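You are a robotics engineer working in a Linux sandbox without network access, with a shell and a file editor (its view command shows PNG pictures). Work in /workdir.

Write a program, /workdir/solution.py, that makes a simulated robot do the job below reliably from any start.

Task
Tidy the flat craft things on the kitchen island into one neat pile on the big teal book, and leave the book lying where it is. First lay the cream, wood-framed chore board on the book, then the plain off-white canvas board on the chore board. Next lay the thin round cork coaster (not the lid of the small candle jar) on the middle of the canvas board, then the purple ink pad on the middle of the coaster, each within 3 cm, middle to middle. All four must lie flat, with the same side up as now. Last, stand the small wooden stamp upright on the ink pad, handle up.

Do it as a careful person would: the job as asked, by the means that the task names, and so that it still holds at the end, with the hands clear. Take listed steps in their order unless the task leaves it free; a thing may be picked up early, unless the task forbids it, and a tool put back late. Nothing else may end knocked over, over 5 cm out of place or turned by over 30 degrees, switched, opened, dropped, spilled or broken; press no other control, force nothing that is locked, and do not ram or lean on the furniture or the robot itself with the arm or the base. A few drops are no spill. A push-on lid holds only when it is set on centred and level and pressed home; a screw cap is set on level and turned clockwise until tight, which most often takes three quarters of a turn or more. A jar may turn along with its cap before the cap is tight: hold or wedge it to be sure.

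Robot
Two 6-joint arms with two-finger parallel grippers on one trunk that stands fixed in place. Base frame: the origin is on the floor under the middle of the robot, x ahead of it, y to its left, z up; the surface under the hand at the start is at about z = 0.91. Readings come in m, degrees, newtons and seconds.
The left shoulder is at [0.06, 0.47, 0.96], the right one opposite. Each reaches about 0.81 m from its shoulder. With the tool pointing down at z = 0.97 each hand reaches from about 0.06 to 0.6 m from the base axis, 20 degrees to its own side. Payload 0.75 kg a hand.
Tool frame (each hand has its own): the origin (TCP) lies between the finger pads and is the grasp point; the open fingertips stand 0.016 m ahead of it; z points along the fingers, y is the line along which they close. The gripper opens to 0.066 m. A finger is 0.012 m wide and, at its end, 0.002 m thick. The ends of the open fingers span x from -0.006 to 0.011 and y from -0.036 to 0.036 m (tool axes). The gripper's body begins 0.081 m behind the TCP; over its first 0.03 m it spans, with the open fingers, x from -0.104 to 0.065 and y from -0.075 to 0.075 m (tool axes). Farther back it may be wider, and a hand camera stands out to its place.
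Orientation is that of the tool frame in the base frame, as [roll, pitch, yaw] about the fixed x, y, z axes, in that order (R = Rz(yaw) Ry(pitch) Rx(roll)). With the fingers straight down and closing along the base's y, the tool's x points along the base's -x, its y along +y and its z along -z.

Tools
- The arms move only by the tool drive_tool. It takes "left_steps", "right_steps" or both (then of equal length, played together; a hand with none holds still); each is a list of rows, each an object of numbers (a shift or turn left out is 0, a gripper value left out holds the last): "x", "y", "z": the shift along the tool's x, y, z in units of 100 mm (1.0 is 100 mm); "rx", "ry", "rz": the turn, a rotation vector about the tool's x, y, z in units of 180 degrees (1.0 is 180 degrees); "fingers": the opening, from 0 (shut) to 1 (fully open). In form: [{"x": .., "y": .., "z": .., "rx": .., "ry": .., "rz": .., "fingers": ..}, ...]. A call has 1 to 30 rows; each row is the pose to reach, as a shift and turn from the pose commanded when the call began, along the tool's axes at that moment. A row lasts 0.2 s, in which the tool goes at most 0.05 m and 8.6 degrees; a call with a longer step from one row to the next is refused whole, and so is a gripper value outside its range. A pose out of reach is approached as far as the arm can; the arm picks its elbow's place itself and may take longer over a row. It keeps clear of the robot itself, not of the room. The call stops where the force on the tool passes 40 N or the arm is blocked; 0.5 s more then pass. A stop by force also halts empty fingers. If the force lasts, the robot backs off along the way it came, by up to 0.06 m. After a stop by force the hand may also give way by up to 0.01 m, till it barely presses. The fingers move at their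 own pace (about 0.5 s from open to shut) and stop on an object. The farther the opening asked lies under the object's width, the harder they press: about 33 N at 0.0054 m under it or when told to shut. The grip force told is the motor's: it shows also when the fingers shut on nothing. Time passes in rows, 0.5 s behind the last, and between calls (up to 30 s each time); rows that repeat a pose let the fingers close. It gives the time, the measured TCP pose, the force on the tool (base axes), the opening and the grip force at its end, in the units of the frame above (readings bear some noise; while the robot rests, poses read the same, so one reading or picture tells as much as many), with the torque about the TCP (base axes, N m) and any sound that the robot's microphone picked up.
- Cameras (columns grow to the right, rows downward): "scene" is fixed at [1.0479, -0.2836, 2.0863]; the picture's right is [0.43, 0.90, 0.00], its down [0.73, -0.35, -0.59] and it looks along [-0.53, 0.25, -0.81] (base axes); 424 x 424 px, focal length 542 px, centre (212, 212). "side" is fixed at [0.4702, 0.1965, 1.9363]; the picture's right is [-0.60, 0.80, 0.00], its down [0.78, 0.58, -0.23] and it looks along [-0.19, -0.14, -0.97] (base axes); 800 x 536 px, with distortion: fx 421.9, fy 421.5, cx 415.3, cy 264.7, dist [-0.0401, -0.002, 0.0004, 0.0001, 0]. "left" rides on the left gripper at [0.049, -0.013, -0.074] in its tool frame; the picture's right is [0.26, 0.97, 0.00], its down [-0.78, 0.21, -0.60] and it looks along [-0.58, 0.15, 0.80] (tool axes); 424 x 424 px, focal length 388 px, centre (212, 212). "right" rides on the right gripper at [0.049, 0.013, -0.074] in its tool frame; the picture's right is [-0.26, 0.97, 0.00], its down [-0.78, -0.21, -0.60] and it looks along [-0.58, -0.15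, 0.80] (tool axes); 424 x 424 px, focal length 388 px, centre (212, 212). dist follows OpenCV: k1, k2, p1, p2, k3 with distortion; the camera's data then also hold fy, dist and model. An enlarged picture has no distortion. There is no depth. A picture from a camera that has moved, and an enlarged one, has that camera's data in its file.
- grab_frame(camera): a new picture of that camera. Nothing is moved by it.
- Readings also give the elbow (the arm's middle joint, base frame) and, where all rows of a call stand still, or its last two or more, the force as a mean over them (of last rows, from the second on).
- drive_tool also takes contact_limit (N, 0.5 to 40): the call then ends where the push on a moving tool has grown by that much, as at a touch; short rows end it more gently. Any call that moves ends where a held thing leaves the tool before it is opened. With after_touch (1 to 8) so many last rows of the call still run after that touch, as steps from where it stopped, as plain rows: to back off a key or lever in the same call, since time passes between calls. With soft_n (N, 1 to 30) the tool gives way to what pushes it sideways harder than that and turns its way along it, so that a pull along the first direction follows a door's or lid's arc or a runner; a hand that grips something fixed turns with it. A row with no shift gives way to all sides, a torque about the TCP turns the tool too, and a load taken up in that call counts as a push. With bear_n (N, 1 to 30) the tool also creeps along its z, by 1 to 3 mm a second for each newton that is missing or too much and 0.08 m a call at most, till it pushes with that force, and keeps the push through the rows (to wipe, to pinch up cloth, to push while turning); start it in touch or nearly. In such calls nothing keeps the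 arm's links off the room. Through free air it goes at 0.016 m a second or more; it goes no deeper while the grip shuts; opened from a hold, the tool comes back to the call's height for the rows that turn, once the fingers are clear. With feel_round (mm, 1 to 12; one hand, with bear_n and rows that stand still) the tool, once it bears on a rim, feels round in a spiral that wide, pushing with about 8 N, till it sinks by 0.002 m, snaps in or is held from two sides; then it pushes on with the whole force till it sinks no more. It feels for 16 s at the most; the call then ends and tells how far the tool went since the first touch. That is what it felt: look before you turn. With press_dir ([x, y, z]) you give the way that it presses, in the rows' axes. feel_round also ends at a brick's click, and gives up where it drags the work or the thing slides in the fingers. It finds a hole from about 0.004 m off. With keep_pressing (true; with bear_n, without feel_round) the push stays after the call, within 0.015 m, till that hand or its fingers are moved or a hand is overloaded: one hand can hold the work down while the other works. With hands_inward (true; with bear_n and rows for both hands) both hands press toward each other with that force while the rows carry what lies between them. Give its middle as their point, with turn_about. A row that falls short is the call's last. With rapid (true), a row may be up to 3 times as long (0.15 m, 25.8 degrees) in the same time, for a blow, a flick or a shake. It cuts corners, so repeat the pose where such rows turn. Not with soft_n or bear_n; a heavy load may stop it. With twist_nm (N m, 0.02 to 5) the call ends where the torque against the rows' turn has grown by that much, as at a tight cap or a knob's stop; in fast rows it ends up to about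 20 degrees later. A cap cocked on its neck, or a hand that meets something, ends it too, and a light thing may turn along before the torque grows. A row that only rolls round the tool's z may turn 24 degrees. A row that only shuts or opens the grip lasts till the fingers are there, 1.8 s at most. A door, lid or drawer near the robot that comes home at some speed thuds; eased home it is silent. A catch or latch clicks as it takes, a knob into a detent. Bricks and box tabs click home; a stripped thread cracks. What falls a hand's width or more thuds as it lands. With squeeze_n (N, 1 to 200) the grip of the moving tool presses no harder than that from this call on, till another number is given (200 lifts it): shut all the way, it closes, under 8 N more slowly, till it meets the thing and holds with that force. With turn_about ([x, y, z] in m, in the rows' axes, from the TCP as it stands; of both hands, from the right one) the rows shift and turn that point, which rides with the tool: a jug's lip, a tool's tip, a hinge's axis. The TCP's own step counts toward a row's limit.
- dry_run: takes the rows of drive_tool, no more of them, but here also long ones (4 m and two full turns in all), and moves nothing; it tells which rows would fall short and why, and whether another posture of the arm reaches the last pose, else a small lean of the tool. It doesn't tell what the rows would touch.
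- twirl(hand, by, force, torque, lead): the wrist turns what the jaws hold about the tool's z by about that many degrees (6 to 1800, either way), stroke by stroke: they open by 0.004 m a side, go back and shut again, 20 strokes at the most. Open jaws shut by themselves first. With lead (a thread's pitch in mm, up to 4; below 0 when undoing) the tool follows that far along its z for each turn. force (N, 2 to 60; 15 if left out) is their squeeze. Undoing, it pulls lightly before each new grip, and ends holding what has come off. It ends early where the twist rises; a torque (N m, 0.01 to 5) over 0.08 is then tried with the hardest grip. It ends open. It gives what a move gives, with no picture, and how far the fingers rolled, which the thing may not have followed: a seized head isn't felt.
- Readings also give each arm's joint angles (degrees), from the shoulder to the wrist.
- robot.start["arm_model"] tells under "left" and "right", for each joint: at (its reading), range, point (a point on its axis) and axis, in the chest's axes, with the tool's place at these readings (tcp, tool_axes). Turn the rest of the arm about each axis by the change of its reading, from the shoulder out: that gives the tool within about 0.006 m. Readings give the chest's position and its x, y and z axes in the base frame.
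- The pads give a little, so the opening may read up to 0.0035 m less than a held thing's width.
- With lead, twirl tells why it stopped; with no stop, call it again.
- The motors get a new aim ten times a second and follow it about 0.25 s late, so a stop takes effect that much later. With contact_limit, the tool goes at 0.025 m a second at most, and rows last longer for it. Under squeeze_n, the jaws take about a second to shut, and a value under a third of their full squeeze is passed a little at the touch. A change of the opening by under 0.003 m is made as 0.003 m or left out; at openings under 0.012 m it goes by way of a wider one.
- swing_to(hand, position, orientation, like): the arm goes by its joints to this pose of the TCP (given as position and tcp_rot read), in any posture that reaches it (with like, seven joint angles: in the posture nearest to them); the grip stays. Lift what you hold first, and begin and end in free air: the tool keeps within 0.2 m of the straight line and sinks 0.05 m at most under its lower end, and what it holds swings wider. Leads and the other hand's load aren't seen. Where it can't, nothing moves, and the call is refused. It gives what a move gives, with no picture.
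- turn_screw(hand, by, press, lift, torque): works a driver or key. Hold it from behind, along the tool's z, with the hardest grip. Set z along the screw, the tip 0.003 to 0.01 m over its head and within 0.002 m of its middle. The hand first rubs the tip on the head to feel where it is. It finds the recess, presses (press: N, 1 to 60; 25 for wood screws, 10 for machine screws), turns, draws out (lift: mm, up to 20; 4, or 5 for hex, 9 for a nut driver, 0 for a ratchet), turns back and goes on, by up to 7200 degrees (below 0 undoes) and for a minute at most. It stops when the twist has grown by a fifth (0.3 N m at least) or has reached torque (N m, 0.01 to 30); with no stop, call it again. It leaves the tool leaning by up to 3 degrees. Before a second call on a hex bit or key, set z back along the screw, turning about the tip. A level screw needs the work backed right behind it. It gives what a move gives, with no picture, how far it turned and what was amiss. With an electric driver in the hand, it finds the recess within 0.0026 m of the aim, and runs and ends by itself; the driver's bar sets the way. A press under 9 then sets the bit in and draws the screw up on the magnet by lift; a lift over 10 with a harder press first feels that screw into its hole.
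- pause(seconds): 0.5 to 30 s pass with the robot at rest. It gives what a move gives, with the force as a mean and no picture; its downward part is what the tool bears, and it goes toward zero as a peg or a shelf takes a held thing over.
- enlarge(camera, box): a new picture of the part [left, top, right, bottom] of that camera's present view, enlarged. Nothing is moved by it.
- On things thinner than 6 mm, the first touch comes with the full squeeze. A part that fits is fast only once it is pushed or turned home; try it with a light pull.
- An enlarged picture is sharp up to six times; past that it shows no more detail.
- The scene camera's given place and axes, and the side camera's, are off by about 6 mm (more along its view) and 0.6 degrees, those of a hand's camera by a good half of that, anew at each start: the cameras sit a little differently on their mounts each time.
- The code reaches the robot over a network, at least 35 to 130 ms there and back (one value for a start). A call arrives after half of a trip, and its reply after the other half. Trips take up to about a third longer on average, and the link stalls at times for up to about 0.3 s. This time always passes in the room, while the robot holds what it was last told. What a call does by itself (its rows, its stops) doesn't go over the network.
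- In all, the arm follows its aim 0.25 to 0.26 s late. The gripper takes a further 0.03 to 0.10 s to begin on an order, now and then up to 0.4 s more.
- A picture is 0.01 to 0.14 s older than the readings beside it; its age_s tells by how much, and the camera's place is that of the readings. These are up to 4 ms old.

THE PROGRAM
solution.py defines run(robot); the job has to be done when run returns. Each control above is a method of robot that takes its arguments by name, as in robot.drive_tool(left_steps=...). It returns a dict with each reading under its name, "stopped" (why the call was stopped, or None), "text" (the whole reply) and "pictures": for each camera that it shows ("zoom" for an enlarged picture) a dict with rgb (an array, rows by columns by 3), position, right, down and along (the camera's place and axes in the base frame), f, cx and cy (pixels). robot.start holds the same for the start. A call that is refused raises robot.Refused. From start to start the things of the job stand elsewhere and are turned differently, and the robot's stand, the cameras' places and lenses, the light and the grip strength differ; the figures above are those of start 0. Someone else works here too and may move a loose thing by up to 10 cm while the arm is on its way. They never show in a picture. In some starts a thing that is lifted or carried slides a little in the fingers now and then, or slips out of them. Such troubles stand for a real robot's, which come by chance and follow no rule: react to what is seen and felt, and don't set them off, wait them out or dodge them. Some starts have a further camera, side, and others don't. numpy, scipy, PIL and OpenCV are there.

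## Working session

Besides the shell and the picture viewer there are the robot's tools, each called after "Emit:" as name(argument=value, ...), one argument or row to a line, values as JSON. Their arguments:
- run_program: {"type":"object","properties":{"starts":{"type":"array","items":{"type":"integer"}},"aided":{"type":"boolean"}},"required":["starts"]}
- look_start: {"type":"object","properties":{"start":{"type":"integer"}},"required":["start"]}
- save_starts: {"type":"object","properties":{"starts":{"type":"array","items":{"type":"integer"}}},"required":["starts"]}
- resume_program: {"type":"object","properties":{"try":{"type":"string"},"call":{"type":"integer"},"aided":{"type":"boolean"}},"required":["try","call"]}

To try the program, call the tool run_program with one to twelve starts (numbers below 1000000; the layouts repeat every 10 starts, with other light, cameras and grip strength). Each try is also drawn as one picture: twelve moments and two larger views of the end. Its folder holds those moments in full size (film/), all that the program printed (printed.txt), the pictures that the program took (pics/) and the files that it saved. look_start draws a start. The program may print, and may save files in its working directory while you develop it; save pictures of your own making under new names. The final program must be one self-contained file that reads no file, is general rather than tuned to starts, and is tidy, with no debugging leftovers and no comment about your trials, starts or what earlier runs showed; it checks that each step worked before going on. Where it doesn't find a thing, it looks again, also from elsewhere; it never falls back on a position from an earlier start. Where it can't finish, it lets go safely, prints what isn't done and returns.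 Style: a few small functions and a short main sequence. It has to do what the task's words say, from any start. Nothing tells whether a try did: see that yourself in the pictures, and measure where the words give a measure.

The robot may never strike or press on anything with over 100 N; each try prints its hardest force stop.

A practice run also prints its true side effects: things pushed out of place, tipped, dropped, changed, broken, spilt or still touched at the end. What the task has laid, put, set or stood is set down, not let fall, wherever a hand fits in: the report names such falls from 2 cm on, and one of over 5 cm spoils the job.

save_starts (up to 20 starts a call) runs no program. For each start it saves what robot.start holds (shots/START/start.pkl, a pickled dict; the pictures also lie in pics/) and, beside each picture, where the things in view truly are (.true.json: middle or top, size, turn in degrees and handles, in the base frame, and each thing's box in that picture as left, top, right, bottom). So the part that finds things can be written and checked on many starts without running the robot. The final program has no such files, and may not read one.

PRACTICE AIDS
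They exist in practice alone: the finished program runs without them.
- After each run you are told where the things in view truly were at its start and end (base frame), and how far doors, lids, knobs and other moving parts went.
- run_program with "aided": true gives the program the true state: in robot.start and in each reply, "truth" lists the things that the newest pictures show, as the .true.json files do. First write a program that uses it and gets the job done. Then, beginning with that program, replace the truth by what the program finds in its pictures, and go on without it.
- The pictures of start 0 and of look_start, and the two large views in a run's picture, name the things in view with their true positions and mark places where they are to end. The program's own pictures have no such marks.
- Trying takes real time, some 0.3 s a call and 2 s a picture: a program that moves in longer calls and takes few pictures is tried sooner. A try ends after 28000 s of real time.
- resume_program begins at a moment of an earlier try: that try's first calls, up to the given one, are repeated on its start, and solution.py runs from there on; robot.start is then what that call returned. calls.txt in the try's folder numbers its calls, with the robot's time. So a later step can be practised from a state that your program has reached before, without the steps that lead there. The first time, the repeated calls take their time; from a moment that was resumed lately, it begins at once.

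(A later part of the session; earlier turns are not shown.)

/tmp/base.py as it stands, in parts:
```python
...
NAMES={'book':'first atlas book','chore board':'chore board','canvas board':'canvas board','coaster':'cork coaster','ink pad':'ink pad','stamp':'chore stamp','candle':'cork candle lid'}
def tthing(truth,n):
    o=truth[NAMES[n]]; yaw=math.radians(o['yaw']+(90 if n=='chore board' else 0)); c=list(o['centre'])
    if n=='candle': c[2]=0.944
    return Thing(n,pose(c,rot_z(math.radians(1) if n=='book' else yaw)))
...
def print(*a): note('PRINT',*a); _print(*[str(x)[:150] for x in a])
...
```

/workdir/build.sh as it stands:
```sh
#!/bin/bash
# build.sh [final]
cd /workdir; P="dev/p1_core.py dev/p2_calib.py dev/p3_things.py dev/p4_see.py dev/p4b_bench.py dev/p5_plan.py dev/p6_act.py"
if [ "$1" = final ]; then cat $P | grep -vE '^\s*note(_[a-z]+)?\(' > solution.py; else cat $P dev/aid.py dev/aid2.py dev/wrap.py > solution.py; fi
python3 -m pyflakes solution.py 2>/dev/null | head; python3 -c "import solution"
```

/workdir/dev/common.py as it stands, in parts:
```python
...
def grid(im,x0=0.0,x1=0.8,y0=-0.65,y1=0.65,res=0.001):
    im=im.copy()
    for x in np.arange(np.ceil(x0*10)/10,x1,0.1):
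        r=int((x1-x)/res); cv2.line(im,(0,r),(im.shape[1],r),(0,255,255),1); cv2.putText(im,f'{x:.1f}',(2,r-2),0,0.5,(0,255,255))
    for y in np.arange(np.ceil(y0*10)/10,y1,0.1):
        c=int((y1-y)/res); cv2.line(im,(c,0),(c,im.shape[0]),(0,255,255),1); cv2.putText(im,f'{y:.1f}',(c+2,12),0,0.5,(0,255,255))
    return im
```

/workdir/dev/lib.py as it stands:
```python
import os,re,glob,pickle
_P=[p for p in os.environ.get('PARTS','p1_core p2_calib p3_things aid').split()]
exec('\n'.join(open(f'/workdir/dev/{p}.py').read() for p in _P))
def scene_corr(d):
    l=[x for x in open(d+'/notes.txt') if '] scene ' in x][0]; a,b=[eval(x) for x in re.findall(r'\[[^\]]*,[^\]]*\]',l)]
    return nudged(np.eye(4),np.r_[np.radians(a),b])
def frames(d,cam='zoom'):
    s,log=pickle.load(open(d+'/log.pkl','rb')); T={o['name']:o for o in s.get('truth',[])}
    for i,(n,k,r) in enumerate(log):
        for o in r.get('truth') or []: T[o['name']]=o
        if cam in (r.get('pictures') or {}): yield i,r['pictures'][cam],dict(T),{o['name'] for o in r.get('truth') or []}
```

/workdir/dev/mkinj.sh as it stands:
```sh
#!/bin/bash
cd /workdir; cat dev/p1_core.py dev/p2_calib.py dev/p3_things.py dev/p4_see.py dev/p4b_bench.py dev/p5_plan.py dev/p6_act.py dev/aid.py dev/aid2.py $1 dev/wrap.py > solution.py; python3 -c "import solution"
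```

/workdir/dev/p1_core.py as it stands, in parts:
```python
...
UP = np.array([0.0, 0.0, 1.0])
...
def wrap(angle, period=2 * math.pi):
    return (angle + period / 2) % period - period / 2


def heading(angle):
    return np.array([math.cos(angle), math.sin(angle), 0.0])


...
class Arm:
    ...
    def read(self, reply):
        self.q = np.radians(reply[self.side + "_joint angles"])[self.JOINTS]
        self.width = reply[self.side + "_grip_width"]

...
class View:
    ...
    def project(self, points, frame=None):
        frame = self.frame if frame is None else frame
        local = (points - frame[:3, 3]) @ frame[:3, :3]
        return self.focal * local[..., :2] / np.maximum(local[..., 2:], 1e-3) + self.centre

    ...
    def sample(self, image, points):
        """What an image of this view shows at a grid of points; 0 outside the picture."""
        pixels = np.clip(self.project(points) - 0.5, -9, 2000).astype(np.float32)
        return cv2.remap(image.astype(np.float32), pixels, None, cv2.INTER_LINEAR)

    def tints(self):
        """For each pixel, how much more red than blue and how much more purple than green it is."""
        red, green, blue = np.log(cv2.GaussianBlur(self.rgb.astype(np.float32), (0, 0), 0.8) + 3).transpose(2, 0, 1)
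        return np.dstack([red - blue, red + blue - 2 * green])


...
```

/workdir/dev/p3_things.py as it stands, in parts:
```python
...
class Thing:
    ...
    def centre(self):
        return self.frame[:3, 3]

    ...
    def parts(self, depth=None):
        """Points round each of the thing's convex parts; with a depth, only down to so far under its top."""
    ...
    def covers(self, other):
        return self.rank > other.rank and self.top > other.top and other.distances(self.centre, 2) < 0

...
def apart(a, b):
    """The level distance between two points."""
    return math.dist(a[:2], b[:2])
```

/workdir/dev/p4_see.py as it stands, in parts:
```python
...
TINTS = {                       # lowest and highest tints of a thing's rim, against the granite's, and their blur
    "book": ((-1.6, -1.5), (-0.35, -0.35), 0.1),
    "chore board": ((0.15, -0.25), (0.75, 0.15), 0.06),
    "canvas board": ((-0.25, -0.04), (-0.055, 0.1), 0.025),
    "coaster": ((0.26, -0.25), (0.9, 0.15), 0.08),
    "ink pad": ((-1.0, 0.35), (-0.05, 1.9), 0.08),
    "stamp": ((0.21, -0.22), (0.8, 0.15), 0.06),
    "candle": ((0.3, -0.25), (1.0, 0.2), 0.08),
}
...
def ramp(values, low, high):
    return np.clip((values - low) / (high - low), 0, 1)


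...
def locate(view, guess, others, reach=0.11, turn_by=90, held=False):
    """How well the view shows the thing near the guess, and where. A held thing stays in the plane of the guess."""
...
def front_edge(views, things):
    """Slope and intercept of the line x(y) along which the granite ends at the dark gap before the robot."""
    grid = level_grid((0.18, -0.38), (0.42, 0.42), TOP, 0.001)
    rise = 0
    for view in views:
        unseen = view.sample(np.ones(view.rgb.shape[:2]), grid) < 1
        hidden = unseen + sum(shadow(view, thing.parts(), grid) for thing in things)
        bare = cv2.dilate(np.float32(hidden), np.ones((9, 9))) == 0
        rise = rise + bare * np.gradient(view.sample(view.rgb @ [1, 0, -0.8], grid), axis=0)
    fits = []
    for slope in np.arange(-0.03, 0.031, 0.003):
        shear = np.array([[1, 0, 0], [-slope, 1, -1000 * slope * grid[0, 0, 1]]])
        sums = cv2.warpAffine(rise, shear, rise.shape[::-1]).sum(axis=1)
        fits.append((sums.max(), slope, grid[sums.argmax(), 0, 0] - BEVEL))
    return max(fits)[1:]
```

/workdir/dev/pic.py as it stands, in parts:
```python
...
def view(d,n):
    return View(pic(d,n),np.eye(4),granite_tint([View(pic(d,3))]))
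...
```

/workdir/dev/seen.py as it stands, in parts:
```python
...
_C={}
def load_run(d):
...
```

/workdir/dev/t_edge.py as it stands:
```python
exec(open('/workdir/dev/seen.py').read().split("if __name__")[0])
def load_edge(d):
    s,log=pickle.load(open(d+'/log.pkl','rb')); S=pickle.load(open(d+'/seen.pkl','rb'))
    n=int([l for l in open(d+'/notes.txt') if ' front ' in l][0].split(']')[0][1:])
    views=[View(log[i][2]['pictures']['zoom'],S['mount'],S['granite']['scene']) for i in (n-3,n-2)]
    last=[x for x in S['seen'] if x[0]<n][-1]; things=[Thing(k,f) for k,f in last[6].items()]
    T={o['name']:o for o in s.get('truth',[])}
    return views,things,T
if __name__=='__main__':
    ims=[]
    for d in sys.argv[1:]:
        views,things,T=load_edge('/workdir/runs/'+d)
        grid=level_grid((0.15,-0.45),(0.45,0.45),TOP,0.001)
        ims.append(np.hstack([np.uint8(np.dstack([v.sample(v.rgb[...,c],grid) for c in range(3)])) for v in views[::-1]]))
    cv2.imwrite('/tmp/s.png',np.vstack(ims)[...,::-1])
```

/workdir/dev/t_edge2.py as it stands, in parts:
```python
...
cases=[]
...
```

```bash
cd /workdir && sed -i '1s/.*/exec(open("\/workdir\/dev\/t_edge.py").read().rsplit("if __name__",1)[0])/' dev/t_edge2.py && python3 dev/t_edge2.py
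```

```text
40 160
None runs edge-book [-202. -162. -156. -150. -149.] slope sd 0.0074 worst ratios [('014_start23', 0.94, -154), ('022_start83', 0.75, -202), ('017_start33', 0.68, -158), ('014_start32', 0.59, -155), ('017_start32', 0.56, -155)]
None shots edge-book [-211. -174. -156. -138. -130.] slope sd 0.0085 worst ratios [('196', 0.99, -185), ('147', 0.94, -199), ('120', 0.94, -174), ('180', 0.9, -160), ('103', 0.89, -174)]
(0.4, 0.7) runs edge-book [-160. -160. -156. -150. -149.] slope sd 0.0069 worst ratios [('011_start22', 0.64, -153), ('017_start32', 0.51, -156), ('014_start32', 0.49, -156), ('014_start21', 0.16, -160), ('015_start21', 0.16, -160)]
(0.4, 0.7) shots edge-book [-178. -169. -155. -138. -131.] slope sd 0.0083 worst ratios [('126', 0.3, -163), ('/10', 0.26, -160), ('196', 0.25, -155), ('s/0', 0.22, -164), ('160', 0.21, -163)]
(0.45, 0.75) runs edge-book [-160. -160. -155. -149. -149.] slope sd 0.0074 worst ratios [('011_start22', 0.6, -153), ('014_start32', 0.35, -155), ('017_start32', 0.33, -155), ('017_start31', 0.15, -159), ('020_start69', 0.14, -156)]
(0.45, 0.75) shots edge-book [-178. -169. -154. -138. -130.] slope sd 0.008 worst ratios [('/10', 0.31, -159), ('s/0', 0.24, -163), ('160', 0.2, -163), ('190', 0.2, -159), ('/12', 0.15, -163)]
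(0.5, 0.8) runs edge-book [-160. -159. -155. -149. -149.] slope sd 0.0077 worst ratios [('011_start22', 0.54, -153), ('017_start31', 0.16, -159), ('014_start32', 0.16, -155), ('020_start69', 0.15, -156), ('017_start32', 0.15, -155)]
(0.5, 0.8) shots edge-book [-177. -168. -154. -137. -130.] slope sd 0.0083 worst ratios [('/10', 0.3, -159), ('s/0', 0.25, -163), ('160', 0.24, -162), ('190', 0.21, -159), ('/12', 0.16, -162)]
```

```bash
cd /workdir && python3 - <<'EOF'
p='dev/p4_see.py'; s=open(p).read()
a='''    """Slope and intercept of the line x(y) along which the granite ends at the dark gap before the robot."""
'''
b='''    """Slope and intercept of the line x(y) along which the warm granite ends at the gap before the robot."""
'''
assert a in s; s=s.replace(a,b)
a='''        rise = rise + bare * np.gradient(view.sample(view.rgb @ [1, 0, -0.8], grid), axis=0)
'''
b='''        warmth = view.sample(view.rgb @ [1, 0, -0.8], grid)
        granite = ramp(warmth / np.median(warmth[bare & (grid[..., 0] > 0.36)]), 0.5, 0.8)
        rise = rise + bare * np.gradient(granite, axis=0)
'''
assert a in s; s=s.replace(a,b); open(p,'w').write(s)
EOF
cat > dev/t_wall.py <<'EOF'
exec(open('/workdir/dev/seen.py').read().rsplit("if __name__",1)[0])
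np.set_printoptions(precision=2,suppress=True,linewidth=200)
for d in sys.argv[1:]:
    C=load_run(d); c=[c for c in C.values() if c['tag']=='check' and c['thing'].name=='coaster'][0]
    v,t=c['view'],c['thing']; T=v.tints()-v.granite; L=v.rgb.max(-1)/np.percentile(v.rgb.max(-1),90)
    to=v.frame[:3,3]-t.centre; a=math.atan2(to[1],to[0]); out=[]
    for r,z in((.035,.003),(.048,0.001),(.048,-.001),(.048,-.003),(.051,-.003),(.055,-.003)):
        P=np.array([[t.centre+r*heading(a+k)+z*UP for k in np.linspace(-.6,.6,15)]])
        out.append(np.r_[np.median(v.sample(T,P)[0],axis=0),np.median(v.sample(L,P))])
    print(d[-2:],*out)
EOF
python3 dev/t_wall.py runs/022_start83 runs/020_start6[0-9]
```

```text
83 [ 0.53 -0.06  0.91] [ 0.83 -0.14  0.36] [ 0.22 -0.    0.57] [ 0.13 -0.01  0.69] [ 0.09 -0.01  0.79] [ 0.06 -0.    0.86]
60 [ 0.6  -0.09  0.93] [ 0.7  -0.09  0.52] [ 0.41 -0.03  0.51] [0.08 0.01 0.75] [ 0.05 -0.    0.82] [0.01 0.01 0.92]
61 [ 0.59 -0.09  0.94] [ 0.84 -0.14  0.42] [ 0.43 -0.06  0.46] [ 0.14 -0.01  0.7 ] [ 0.12 -0.02  0.78] [ 0.07 -0.01  0.89]
62 [ 0.56 -0.05  0.92] [ 0.83 -0.16  0.39] [ 0.3  -0.02  0.56] [ 0.14 -0.02  0.72] [ 0.09 -0.03  0.83] [ 0.04 -0.01  0.93]
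63 [ 0.57 -0.11  0.94] [ 0.75 -0.11  0.42] [ 0.28 -0.02  0.57] [ 0.09 -0.01  0.73] [ 0.07 -0.01  0.84] [0.03 0.01 0.88]
64 [ 0.59 -0.09  0.93] [ 0.71 -0.08  0.49] [ 0.38 -0.02  0.49] [0.06 0.01 0.77] [ 0.03 -0.    0.84] [0.02 0.01 0.91]
65 [ 0.58 -0.08  0.9 ] [ 0.83 -0.16  0.45] [ 0.54 -0.04  0.46] [0.11 0.   0.71] [ 0.08 -0.01  0.77] [ 0.04 -0.01  0.87]
66 [ 0.63 -0.09  0.94] [ 0.89 -0.13  0.53] [ 0.78 -0.1   0.47] [ 0.3  -0.01  0.56] [0.13 0.01 0.72] [ 0.06 -0.    0.89]
67 [ 0.56 -0.1   0.96] [ 0.77 -0.14  0.54] [ 0.64 -0.1   0.51] [ 0.23 -0.    0.66] [ 0.08 -0.01  0.8 ] [0.03 0.01 0.91]
68 [ 0.55 -0.06  0.94] [ 0.81 -0.16  0.42] [ 0.4  -0.04  0.46] [ 0.1  -0.01  0.76] [ 0.08 -0.02  0.85] [ 0.04 -0.01  0.94]
69 [ 0.57 -0.07  0.95] [ 0.91 -0.19  0.49] [ 0.74 -0.13  0.43] [ 0.3  -0.01  0.64] [ 0.1  -0.    0.78] [ 0.07 -0.01  0.91]
```

```bash
cd /workdir && cat > dev/t_tint.py <<'EOF'
# t_tint.py name "variants" runs...
exec(open('/workdir/dev/seen.py').read().rsplit("if __name__",1)[0])
import collections
np.set_printoptions(precision=1,suppress=True,linewidth=200)
name=sys.argv[1]; variants=[TINTS[name]]+eval(sys.argv[2]); cases=[]
for d in sys.argv[3:]:
    last=None
    for c in load_run(d).values():
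        if c['thing'].name!=name or 'hand' in c['tag'] or NAMES[name] not in c['truth']: continue
        t=tthing(c['truth'],name); g=c['guess'] or c['thing']
        if apart(g.centre,t.centre)>.1 or t.centre[2]<.9: continue
        if c['tag']=='check' and last is not None and apart(last,t.centre)<.002: continue
        if c['tag']=='check': last=t.centre
        cases.append((d[-2:],c,t,g))
    _C.clear()
for var in variants:
    TINTS[name]=var; R=collections.defaultdict(list); print(var)
    for d,c,t,g in cases:
        v=c['view']; held='held' in c['tag']; oth=c['others']
        s,f=locate(v,g,oth,0.03 if held else 0.11,18 if c['guess'] else 90,held); s2=0
        if c['tag']=='check':
            m=np.zeros((424,424),np.uint8); cv2.fillConvexPoly(m,cv2.convexHull(np.int32(v.project(np.concatenate(f.parts())))),1); m=cv2.dilate(m,np.ones((15,15)))
            rgb=v.rgb; v.rgb=rgb*(1-m[...,None]); s2=locate(v,g,oth)[0]; v.rgb=rgb
        R[c['tag'],any(o.covers(g) for o in oth)].append((s,s2,np.r_[(f.centre-t.centre)*1000,0 if t.round else math.degrees(wrap(f.yaw-t.yaw,math.pi))],d,c['i']))
    for k in sorted(R):
        O=R[k]; E=np.array([o[2] for o in O]); S=np.array([o[0] for o in O]); bad=(np.linalg.norm(E[:,:3],axis=1)>11)&(S>.12)
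        print('  ',str(k).ljust(30),len(O),'score',np.percentile(S*100,[0,10,50]).round(),'false',round(100*max(o[1] for o in O)),'sd',E[~bad].std(0),[(o[3],o[4],round(float(o[0]),2),o[2].round().tolist()) for o,b in zip(O,bad) if b][:3])
EOF
time python3 dev/t_tint.py coaster "[((0.26,-0.35),(1.3,0.15),0.08),((0.22,-0.35),(1.3,0.15),0.08)]" runs/022_* runs/020_*; time python3 dev/t_tint.py candle "[((0.3,-0.35),(1.4,0.2),0.08),((0.24,-0.35),(1.4,0.2),0.08)]" runs/022_* runs/020_*;  time python3 dev/t_tint.py stamp "[((0.21,-0.3),(1.2,0.15),0.06)]" runs/022_* runs/020_*
```

```text
((0.26, -0.25), (0.9, 0.15), 0.08)
   ('check', False)               40 score [46. 58. 72.] false 0 sd [3.4 2.8 0.3 0. ] []
   ('glance scene', False)        69 score [16. 49. 67.] false 0 sd [3.5 2.7 0.3 0. ] []
   ('glance scene', True)         13 score [25. 36. 45.] false 0 sd [2.5 2.9 0.  0. ] []
   ('glance scene held', False)   13 score [59. 60. 67.] false 0 sd [2.4 2.5 1.  0. ] []
((0.26, -0.35), (1.3, 0.15), 0.08)
   ('check', False)               40 score [57. 61. 74.] false 0 sd [3.3 2.8 0.3 0. ] []
   ('glance scene', False)        69 score [27. 58. 70.] false 0 sd [3.6 2.5 0.3 0. ] []
   ('glance scene', True)         13 score [25. 37. 46.] false 0 sd [2.5 2.9 0.  0. ] []
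   ('glance scene held', False)   13 score [59. 60. 67.] false 0 sd [2.4 2.5 1.  0. ] []
((0.22, -0.35), (1.3, 0.15), 0.08)
   ('check', False)               40 score [62. 66. 75.] false 0 sd [3.3 2.8 0.3 0. ] []
   ('glance scene', False)        69 score [38. 61. 74.] false 0 sd [3.6 2.7 0.3 0. ] []
   ('glance scene', True)         13 score [23. 38. 47.] false 0 sd [2.6 3.  0.  0. ] []
   ('glance scene held', False)   13 score [64. 64. 70.] false 0 sd [2.5 2.4 1.  0. ] []
((0.3, -0.25), (1.0, 0.2), 0.08)
   ('check', False)               14 score [17. 36. 48.] false 0 sd [3.7 3.3 0.  0. ] [('83', 64, 0.17, [5.0, 26.0, 0.0, 0.0])]
((0.3, -0.35), (1.4, 0.2), 0.08)
   ('check', False)               14 score [17. 36. 48.] false 0 sd [3.7 3.3 0.  0. ] [('83', 64, 0.17, [5.0, 26.0, 0.0, 0.0])]
((0.24, -0.35), (1.4, 0.2), 0.08)
   ('check', False)               14 score [47. 53. 63.] false 0 sd [3.8 3.2 0.  0. ] [('83', 64, 0.51, [2.0, 14.0, 0.0, 0.0])]
((0.21, -0.22), (0.8, 0.15), 0.06)
   ('check', False)               27 score [24. 31. 65.] false 23 sd [2.8 3.4 0.  6.7] []
   ('glance scene', False)        26 score [55. 65. 72.] false 0 sd [2.4 3.2 0.  2.9] []
((0.21, -0.3), (1.2, 0.15), 0.06)
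   ('check', False)               27 score [24. 31. 65.] false 23 sd [2.8 3.4 0.  6.7] []
   ('glance scene', False)        26 score [56. 65. 72.] false 0 sd [2.4 3.2 0.  2.9] []
real	1m3.832s
user	1m2.810s
sys	0m1.043s

real	0m12.791s
user	0m12.554s
sys	0m0.239s

real	0m24.451s
user	0m24.220s
sys	0m0.229s
```

```bash
cd /workdir && sed -i 's/"coaster": ((0.26, -0.25), (0.9, 0.15), 0.08)/"coaster": ((0.22, -0.35), (1.3, 0.15), 0.08)/; s/"candle": ((0.3, -0.25), (1.0, 0.2), 0.08)/"candle": ((0.24, -0.35), (1.3, 0.2), 0.08)/' dev/p4_see.py && sed -n 4,12p dev/p4_see.py && ./build.sh && awk '/STOPPED/{f=1} f' runs/022_start89/notes.txt | cut -c1-170 | head -24; grep -B9 -m1 STOPPED runs/022_start89/notes.txt | cut -c1-170
```

```text
TINTS = {                       # lowest and highest tints of a thing's rim, against the granite's, and their blur
    "book": ((-1.6, -1.5), (-0.35, -0.35), 0.1),
    "chore board": ((0.15, -0.25), (0.75, 0.15), 0.06),
    "canvas board": ((-0.25, -0.04), (-0.055, 0.1), 0.025),
    "coaster": ((0.22, -0.35), (1.3, 0.15), 0.08),
    "ink pad": ((-1.0, 0.35), (-0.05, 1.9), 0.08),
    "stamp": ((0.21, -0.22), (0.8, 0.15), 0.06),
    "candle": ((0.24, -0.35), (1.3, 0.2), 0.08),
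}
[290] STOPPED stopped in row 5 (left hand): the held thing left the tool; the commanded pose is now the measured one
[292] PRINT Looking again: the left arm was stopped: stopped in row 5 (left hand): the held thing left the tool; the commanded pose is now the measured one.
[295]       check candle 0.42 [0.577, -0.314, 0.944] 0  vs truth [-3, 1, 0] 0 tilt 0
[296]       check stamp 0.71 [0.624, 0.109, 0.939] 40  vs truth [0, -4, 0] -1 tilt 0
[297]       check ink pad 0.84 [0.663, 0.233, 0.916] 24  vs truth [2, -6, 0] 0 tilt 0
[298]       check coaster 0.6 [0.418, 0.022, 0.951] 0  vs truth [0, -2, 0] 0 tilt 0
[299]       check canvas board 0.69 [0.416, 0.021, 0.946] 0  vs truth [0, -5, 0] -1 tilt 0
[300]       check chore board 0.0 [0.414, 0.022, 0.941] -4  vs truth [-4, -9, 0] -3 tilt 0
[301]       check book 0.67 [0.413, 0.022, 0.924] 0  vs truth [-2, -8, 0] -1 tilt 90
[301] STATE ink pad [0.2447, 0.2105, -0.044] 24
[301] CARRY ink pad left [24.0, -24.0, 40.0] 0.026 cpu 40
[309]       glance scene ink pad 0.85 [0.663, 0.233, 0.916] 24  vs guess [0, 0, 0] 0 vs truth [2, -6, 0] 0 tilt 0
[312]       glance scene ink pad 0.83 [0.663, 0.233, 0.916] 24  vs guess [0, 0, 0] 0 vs truth [2, -6, 0] 0 tilt 0
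[313]       glance hand ink pad 0.22 [0.666, 0.233, 0.916] 21  vs guess [3, 0, 0] -3 vs truth [5, -6, 0] -3 tilt 0
[321]    at grasp tip [0.663, 0.2336, 0.9172] miss [-0.0001, 0.002, -0.0032] F [-12.5, 7.7, 0.2] w 0.066
[322]    gripped  tip [0.6631, 0.2331, 0.9181] miss [-0.0, 0.0016, -0.0022] F [-2.7, 0.2, 3.1] w 0.0549
[323]    lifted   tip [0.6646, 0.2312, 0.9832] miss [0.0008, -0.0005, -0.004] F [-2.3, 1.3, -9.6] w 0.0549
[326]    hover    tip [0.4184, 0.0225, 0.988] miss [-0.0004, 0.0005, 0.0007] F [9.6, -21.5, -0.4] w 0.0549
[327]       glance scene held ink pad 0.55 [0.417, 0.023, 0.987] 0  vs guess [-1, 1, 0] 0 vs truth [-1, -4, 0] 0 tilt 1
[328]       glance scene coaster 0.5 [0.415, 0.02, 0.951] 0  vs guess [-3, -2, 0] 0 vs truth [-3, -4, 0] 0 tilt 0
[331]    landed   tip [0.4192, 0.0206, 0.961] miss [-0.0005, -0.0004, -0.0003] F [0.3, -1.7, 6.1] w 0.0549
[335]    away     tip [0.3995, 0.0196, 0.9921] miss [-0.001, -0.0014, -0.0002] F [0.2, 2.2, -9.5] w 0.0658
[338]       check candle 0.43 [0.577, -0.314, 0.944] 0  vs truth [-3, 1, 0] 0 tilt 0
[339]       check stamp 0.7 [0.624, 0.109, 0.939] 40  vs truth [0, -4, 0] -1 tilt 0
[268]       check chore board 0.0 [0.413, 0.02, 0.941] -5  vs truth [-5, -11, 0] -4 tilt 0
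[269]       check book 0.66 [0.413, 0.022, 0.924] 0  vs truth [-2, -8, 0] -1 tilt 90
[269] STATE ink pad [0.246, 0.214, -0.044] 25
[269] CARRY ink pad left [25.0, -25.0, 40.0] 0.016 cpu 38
[277]       glance scene ink pad 0.85 [0.663, 0.235, 0.916] 25  vs guess [-1, -1, 0] 0 vs truth [1, -7, 0] -1 tilt 0
[283]       glance scene ink pad 0.82 [0.663, 0.235, 0.916] 25  vs guess [-1, -1, 0] 0 vs truth [1, -7, 0] -1 tilt 0
[284]       glance hand ink pad 0.18 [0.669, 0.239, 0.916] 25  vs guess [5, 3, 0] 0 vs truth [7, -3, 0] -1 tilt 0
[289]    at grasp tip [0.6619, 0.237, 0.9184] miss [-0.0017, 0.0003, -0.0019] F [10.1, -6.9, -2.6] w 0.066
[290]    gripped  tip [0.6623, 0.2368, 0.9187] miss [-0.0014, 0.0002, -0.0017] F [2.8, -1.1, 0.1] w 0.0549
[290] STOPPED stopped in row 5 (left hand): the held thing left the tool; the commanded pose is now the measured one
```

Emit:
run_program(
  starts=[83,196,126,118,173,132,107,155,143,191,101,162],
  aided=true,
)

```text
start 83: the program ran to its end; ended at 376 s after 389 calls; force stops 0; side effects: none; picture: runs/028_start83/film.png
truly, at the start (base frame, m): chore board middle [0.407, 0.263, 0.913], turned 74.0 degrees; first atlas book middle [0.465, 0.03, 0.924], turned -179.0 degrees; canvas board middle [0.446, -0.152, 0.912], turned -2.0 degrees; cork coaster middle [0.382, -0.343, 0.913], turned -135.0 degrees; ink pad middle [0.579, 0.233, 0.916], turned 91.0 degrees; chore stamp middle [0.694, 0.081, 0.939], turned 142.0 degrees; gadget drawer middle [0.548, -0.029, 0.768], slid to 0.0 (shut 0.0, open 0.42)
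truly, at the end (base frame, m): chore board middle [0.464, 0.037, 0.941], turned 88.0 degrees; first atlas book middle [0.465, 0.03, 0.924], turned -87.0 degrees; canvas board middle [0.467, 0.036, 0.946], turned 1.0 degrees; cork coaster middle [0.466, 0.038, 0.951], turned -102.0 degrees; ink pad middle [0.463, 0.034, 0.96], turned 90.0 degrees; chore stamp middle [0.462, 0.033, 0.995], turned 108.0 degrees
truly, parts that move: gadget drawer slides from 0 (shut) to 420 (open) mm: 0 at the start, 0 to 0 on the way, 0 at the end; thermometer power key slides from 0 (shut) to 2 (open) mm: -0 at the start, -0 to -0 on the way, -0 at the end
Looking again: the ink pad has moved.
Looking again: the fingers have missed the stamp.
The pile stands.

start 196: the program ran to its end; ended at 364 s after 354 calls; force stops 0; side effects: none; picture: runs/028_start196/film.png
truly, at the start (base frame, m): chore board middle [0.379, 0.367, 0.913], turned 71.0 degrees; first atlas book middle [0.415, 0.13, 0.924], turned -179.0 degrees; canvas board middle [0.372, -0.069, 0.912], turned -179.0 degrees; cork coaster middle [0.452, -0.271, 0.915], turned -84.0 degrees; ink pad middle [0.615, 0.365, 0.916], turned 18.0 degrees; chore stamp middle [0.598, 0.171, 0.939], turned 19.0 degrees; hobnail glass middle [0.45, -0.54, 0.804], turned 90.0 degrees; cork candle lid middle [0.58, -0.215, 0.968], turned 90.0 degrees; cedar candle middle [0.58, -0.215, 0.935], turned 115.0 degrees
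truly, at the end (base frame, m): chore board middle [0.413, 0.13, 0.941], turned 90.0 degrees; first atlas book middle [0.415, 0.13, 0.924], turned -64.0 degrees; canvas board middle [0.412, 0.131, 0.946], turned 180.0 degrees; cork coaster middle [0.414, 0.129, 0.951], turned -83.0 degrees; ink pad middle [0.416, 0.132, 0.96], turned 0.0 degrees; chore stamp middle [0.416, 0.134, 0.995], turned 19.0 degrees; hobnail glass middle [0.45, -0.54, 0.804], turned 90.0 degrees
truly, parts that move: thermometer power key slides from 0 (shut) to 2 (open) mm: -0 at the start, -0 to -0 on the way, -0 at the end
Looking again: the canvas board has moved.
The pile stands.

start 126: the program ran to its end; ended at 352 s after 362 calls; force stops 0; side effects: none; picture: runs/028_start126/film.png
truly, at the start (base frame, m): chore board middle [0.379, 0.367, 0.913], turned 71.0 degrees; first atlas book middle [0.415, 0.13, 0.924], turned -179.0 degrees; canvas board middle [0.372, -0.069, 0.912], turned -179.0 degrees; cork coaster middle [0.452, -0.271, 0.915], turned -84.0 degrees; ink pad middle [0.615, 0.365, 0.916], turned 18.0 degrees; chore stamp middle [0.598, 0.171, 0.939], turned 19.0 degrees; hobnail glass middle [0.45, -0.54, 0.804], turned 90.0 degrees; cork candle lid middle [0.58, -0.215, 0.968], turned 90.0 degrees; cedar candle middle [0.58, -0.215, 0.935], turned 115.0 degrees
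truly, at the end (base frame, m): chore board middle [0.413, 0.133, 0.941], turned 89.0 degrees; first atlas book middle [0.415, 0.13, 0.924], turned -91.0 degrees; canvas board middle [0.414, 0.133, 0.946], turned -179.0 degrees; cork coaster middle [0.417, 0.133, 0.951], turned -95.0 degrees; ink pad middle [0.418, 0.134, 0.96], turned 2.0 degrees; chore stamp middle [0.419, 0.133, 0.995], turned 20.0 degrees; hobnail glass middle [0.45, -0.54, 0.804], turned 90.0 degrees
truly, parts that move: thermometer power key slides from 0 (shut) to 2 (open) mm: -0 at the start, -0 to -0 on the way, -0 at the end
The pile stands.

start 118: the program ran to its end; ended at 364 s after 369 calls; force stops 0; side effects: none; picture: runs/028_start118/film.png
truly, at the start (base frame, m): chore board middle [0.418, 0.302, 0.913], turned -29.0 degrees; first atlas book middle [0.415, 0.08, 0.924], turned -179.0 degrees; canvas board middle [0.372, -0.107, 0.912], turned 180.0 degrees; cork coaster middle [0.419, -0.309, 0.913], turned 84.0 degrees; ink pad middle [0.619, 0.329, 0.916], turned -38.0 degrees; chore stamp middle [0.575, 0.242, 0.939], turned 96.0 degrees; cork candle lid middle [0.58, -0.265, 0.968], turned 90.0 degrees; cedar candle middle [0.58, -0.265, 0.935], turned 115.0 degrees; hobnail glass middle [0.45, -0.59, 0.804], turned 90.0 degrees
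truly, at the end (base frame, m): chore board middle [0.414, 0.086, 0.941], turned -83.0 degrees; first atlas book middle [0.415, 0.08, 0.924], turned -90.0 degrees; canvas board middle [0.416, 0.089, 0.946], turned 179.0 degrees; cork coaster middle [0.417, 0.086, 0.951], turned 156.0 degrees; ink pad middle [0.415, 0.096, 0.96], turned 0.0 degrees; chore stamp middle [0.415, 0.095, 0.995], turned 96.0 degrees; hobnail glass middle [0.45, -0.59, 0.804], turned 90.0 degrees
truly, parts that move: thermometer power key slides from 0 (shut) to 2 (open) mm: -0 at the start, -0 to -0 on the way, -0 at the end
The pile stands.

start 173: the program ran to its end; ended at 382 s after 374 calls; force stops 0; side effects: none; picture: runs/028_start173/film.png
truly, at the start (base frame, m): chore board middle [0.407, 0.263, 0.913], turned 74.0 degrees; first atlas book middle [0.465, 0.03, 0.924], turned -179.0 degrees; canvas board middle [0.446, -0.152, 0.912], turned -2.0 degrees; cork coaster middle [0.382, -0.343, 0.913], turned -135.0 degrees; ink pad middle [0.579, 0.233, 0.916], turned 91.0 degrees; chore stamp middle [0.694, 0.081, 0.939], turned 142.0 degrees; gadget drawer middle [0.548, -0.029, 0.768], slid to 0.0 (shut 0.0, open 0.42)
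truly, at the end (base frame, m): chore board middle [0.465, 0.029, 0.941], turned 88.0 degrees; first atlas book middle [0.465, 0.028, 0.924], turned -114.0 degrees; canvas board middle [0.466, 0.026, 0.946], turned 1.0 degrees; cork coaster middle [0.467, 0.03, 0.951], turned -101.0 degrees; ink pad middle [0.469, 0.031, 0.96], turned 90.0 degrees; chore stamp middle [0.466, 0.032, 0.995], turned 128.0 degrees
truly, parts that move: gadget drawer slides from 0 (shut) to 420 (open) mm: 0 at the start, 0 to 0 on the way, 0 at the end
The pile stands.

start 132: the program ran to its end; ended at 356 s after 343 calls; force stops 0; side effects: none; picture: runs/028_start132/film.png
truly, at the start (base frame, m): chore board middle [0.364, 0.285, 0.913], turned 3.0 degrees; first atlas book middle [0.415, 0.08, 0.924], turned -179.0 degrees; canvas board middle [0.342, -0.104, 0.912], turned -4.0 degrees; cork coaster middle [0.384, -0.301, 0.913], turned 79.0 degrees; ink pad middle [0.613, 0.3, 0.916], turned 93.0 degrees; chore stamp middle [0.609, 0.207, 0.939], turned 14.0 degrees; cork candle lid middle [0.58, -0.265, 0.968], turned 90.0 degrees; cedar candle middle [0.58, -0.265, 0.935], turned 115.0 degrees; hobnail glass middle [0.45, -0.59, 0.804], turned 90.0 degrees
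truly, at the end (base frame, m): chore board middle [0.416, 0.089, 0.941], turned -91.0 degrees; first atlas book middle [0.415, 0.08, 0.924], turned -95.0 degrees; canvas board middle [0.415, 0.088, 0.946], turned -2.0 degrees; cork coaster middle [0.418, 0.088, 0.951], turned 123.0 degrees; ink pad middle [0.418, 0.085, 0.96], turned 89.0 degrees; chore stamp middle [0.418, 0.085, 0.995], turned 13.0 degrees; hobnail glass middle [0.45, -0.59, 0.804], turned 90.0 degrees
truly, parts that move: thermometer power key slides from 0 (shut) to 2 (open) mm: -0 at the start, -0 to -0 on the way, -0 at the end
Looking again: the canvas board has moved.
The pile stands.

start 107: the program ran to its end; ended at 368 s after 358 calls; force stops 0; side effects: none; picture: runs/028_start107/film.png
truly, at the start (base frame, m): chore board middle [0.418, 0.318, 0.913], turned 128.0 degrees; first atlas book middle [0.465, 0.08, 0.924], turned -179.0 degrees; canvas board middle [0.419, -0.124, 0.912], turned 168.0 degrees; cork coaster middle [0.423, -0.301, 0.913], turned 98.0 degrees; ink pad middle [0.611, 0.287, 0.916], turned 130.0 degrees; chore stamp middle [0.705, 0.272, 0.939], turned 140.0 degrees; cork candle lid middle [0.63, -0.265, 0.968], turned 90.0 degrees; gadget drawer middle [0.548, 0.021, 0.768], slid to 0.0 (shut 0.0, open 0.42); cedar candle middle [0.63, -0.265, 0.935], turned 115.0 degrees
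truly, at the end (base frame, m): chore board middle [0.464, 0.078, 0.941], turned 89.0 degrees; first atlas book middle [0.465, 0.08, 0.924], turned 76.0 degrees; canvas board middle [0.462, 0.076, 0.946], turned -179.0 degrees; cork coaster middle [0.463, 0.075, 0.951], turned 94.0 degrees; ink pad middle [0.465, 0.077, 0.96], turned 91.0 degrees; chore stamp middle [0.464, 0.078, 0.995], turned 140.0 degrees
truly, parts that move: gadget drawer slides from 0 (shut) to 420 (open) mm: 0 at the start, 0 to 0 on the way, 0 at the end; thermometer power key slides from 0 (shut) to 2 (open) mm: -0 at the start, -0 to -0 on the way, -0 at the end
The pile stands.

start 155: the program ran to its end; ended at 345 s after 349 calls; force stops 0; side effects: none; picture: runs/028_start155/film.png
truly, at the start (base frame, m): chore board middle [0.351, 0.315, 0.913], turned 163.0 degrees; first atlas book middle [0.415, 0.08, 0.924], turned -179.0 degrees; canvas board middle [0.402, -0.129, 0.912], turned -6.0 degrees; cork coaster middle [0.313, -0.296, 0.913], turned -3.0 degrees; ink pad middle [0.537, 0.316, 0.916], turned -13.0 degrees; chore stamp middle [0.642, 0.184, 0.939], turned 97.0 degrees; cork candle lid middle [0.58, -0.265, 0.968], turned 90.0 degrees; cedar candle middle [0.58, -0.265, 0.935], turned 115.0 degrees; hobnail glass middle [0.45, -0.59, 0.804], turned 90.0 degrees
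truly, at the end (base frame, m): chore board middle [0.412, 0.082, 0.941], turned 89.0 degrees; first atlas book middle [0.415, 0.08, 0.924], turned 35.0 degrees; canvas board middle [0.412, 0.077, 0.946], turned -2.0 degrees; cork coaster middle [0.413, 0.076, 0.951], turned 20.0 degrees; ink pad middle [0.413, 0.078, 0.96], turned 0.0 degrees; chore stamp middle [0.416, 0.079, 0.995], turned 97.0 degrees; hobnail glass middle [0.45, -0.59, 0.804], turned 90.0 degrees
truly, parts that move: thermometer power key slides from 0 (shut) to 2 (open) mm: -0 at the start, -0 to -0 on the way, -0 at the end
The pile stands.

start 143: the program ran to its end; ended at 368 s after 374 calls; force stops 0; side effects: none; picture: runs/028_start143/film.png
truly, at the start (base frame, m): chore board middle [0.407, 0.263, 0.913], turned 74.0 degrees; first atlas book middle [0.465, 0.03, 0.924], turned -179.0 degrees; canvas board middle [0.446, -0.152, 0.912], turned -2.0 degrees; cork coaster middle [0.382, -0.343, 0.913], turned -135.0 degrees; ink pad middle [0.579, 0.233, 0.916], turned 91.0 degrees; chore stamp middle [0.694, 0.081, 0.939], turned 142.0 degrees; gadget drawer middle [0.548, -0.029, 0.768], slid to 0.0 (shut 0.0, open 0.42)
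truly, at the end (base frame, m): chore board middle [0.464, 0.027, 0.941], turned 82.0 degrees; first atlas book middle [0.465, 0.03, 0.924], turned 97.0 degrees; canvas board middle [0.464, 0.028, 0.946], turned 0.0 degrees; cork coaster middle [0.469, 0.025, 0.951], turned -123.0 degrees; ink pad middle [0.471, 0.024, 0.96], turned 91.0 degrees; chore stamp middle [0.471, 0.021, 0.995], turned 125.0 degrees
truly, parts that move: gadget drawer slides from 0 (shut) to 420 (open) mm: 0 at the start, 0 to 0 on the way, 0 at the end
The pile stands.

start 191: the program ran to its end; ended at 384 s after 350 calls; force stops 0; side effects: none; picture: runs/028_start191/film.png
truly, at the start (base frame, m): chore board middle [0.385, 0.262, 0.913], turned 135.0 degrees; first atlas book middle [0.415, 0.03, 0.924], turned -179.0 degrees; canvas board middle [0.384, -0.171, 0.912], turned -179.0 degrees; cork coaster middle [0.45, -0.356, 0.913], turned -31.0 degrees; ink pad middle [0.638, 0.266, 0.916], turned 18.0 degrees; chore stamp middle [0.578, 0.188, 0.939], turned 69.0 degrees; cork candle lid middle [0.58, -0.315, 0.968], turned 90.0 degrees; cedar candle middle [0.58, -0.315, 0.935], turned 115.0 degrees
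truly, at the end (base frame, m): chore board middle [0.409, 0.03, 0.941], turned 89.0 degrees; first atlas book middle [0.415, 0.03, 0.924], turned -27.0 degrees; canvas board middle [0.41, 0.032, 0.946], turned -176.0 degrees; cork coaster middle [0.411, 0.03, 0.951], turned -11.0 degrees; ink pad middle [0.412, 0.032, 0.96], turned 1.0 degrees; chore stamp middle [0.414, 0.029, 0.995], turned 70.0 degrees; cork candle lid middle [0.58, -0.315, 0.968], turned 90.0 degrees; cedar candle middle [0.58, -0.315, 0.935], turned 115.0 degrees
The pile stands.

start 101: the program ran to its end; ended at 401 s after 409 calls; force stops 0; side effects: none; picture: runs/028_start101/film.png
truly, at the start (base frame, m): chore board middle [0.385, 0.262, 0.913], turned 135.0 degrees; first atlas book middle [0.415, 0.03, 0.924], turned -179.0 degrees; canvas board middle [0.384, -0.171, 0.912], turned -179.0 degrees; cork coaster middle [0.45, -0.356, 0.913], turned -31.0 degrees; ink pad middle [0.638, 0.266, 0.916], turned 18.0 degrees; chore stamp middle [0.578, 0.188, 0.939], turned 69.0 degrees; cork candle lid middle [0.58, -0.315, 0.968], turned 90.0 degrees; cedar candle middle [0.58, -0.315, 0.935], turned 115.0 degrees
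truly, at the end (base frame, m): chore board middle [0.409, 0.033, 0.941], turned 88.0 degrees; first atlas book middle [0.415, 0.03, 0.924], turned -57.0 degrees; canvas board middle [0.409, 0.033, 0.946], turned 180.0 degrees; cork coaster middle [0.413, 0.032, 0.951], turned -22.0 degrees; ink pad middle [0.415, 0.031, 0.96], turned 0.0 degrees; chore stamp middle [0.415, 0.032, 0.995], turned 70.0 degrees; cork candle lid middle [0.58, -0.315, 0.968], turned 90.0 degrees; cedar candle middle [0.58, -0.315, 0.935], turned 115.0 degrees
truly, parts that move: thermometer power key slides from 0 (shut) to 2 (open) mm: -0 at the start, -0 to -0 on the way, -0 at the end
Looking again: the chore board has moved.
Looking again: the left arm can't follow its path.
The pile stands.

start 162: the program ran to its end; ended at 350 s after 335 calls; force stops 0; side effects: none; picture: runs/028_start162/film.png
truly, at the start (base frame, m): chore board middle [0.364, 0.285, 0.913], turned 3.0 degrees; first atlas book middle [0.415, 0.08, 0.924], turned -179.0 degrees; canvas board middle [0.342, -0.104, 0.912], turned -4.0 degrees; cork coaster middle [0.384, -0.301, 0.913], turned 79.0 degrees; ink pad middle [0.613, 0.3, 0.916], turned 93.0 degrees; chore stamp middle [0.609, 0.207, 0.939], turned 14.0 degrees; cork candle lid middle [0.58, -0.265, 0.968], turned 90.0 degrees; cedar candle middle [0.58, -0.265, 0.935], turned 115.0 degrees
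truly, at the end (base frame, m): chore board middle [0.415, 0.088, 0.941], turned -89.0 degrees; first atlas book middle [0.415, 0.08, 0.924], turned -91.0 degrees; canvas board middle [0.414, 0.089, 0.946], turned -1.0 degrees; cork coaster middle [0.416, 0.091, 0.951], turned 125.0 degrees; ink pad middle [0.417, 0.091, 0.96], turned 91.0 degrees; chore stamp middle [0.415, 0.091, 0.995], turned 13.0 degrees; hobnail glass middle [0.45, -0.59, 0.804], turned 90.0 degrees
truly, parts that move: thermometer power key slides from 0 (shut) to 2 (open) mm: -0 at the start, -0 to -0 on the way, -0 at the end
The pile stands.
```

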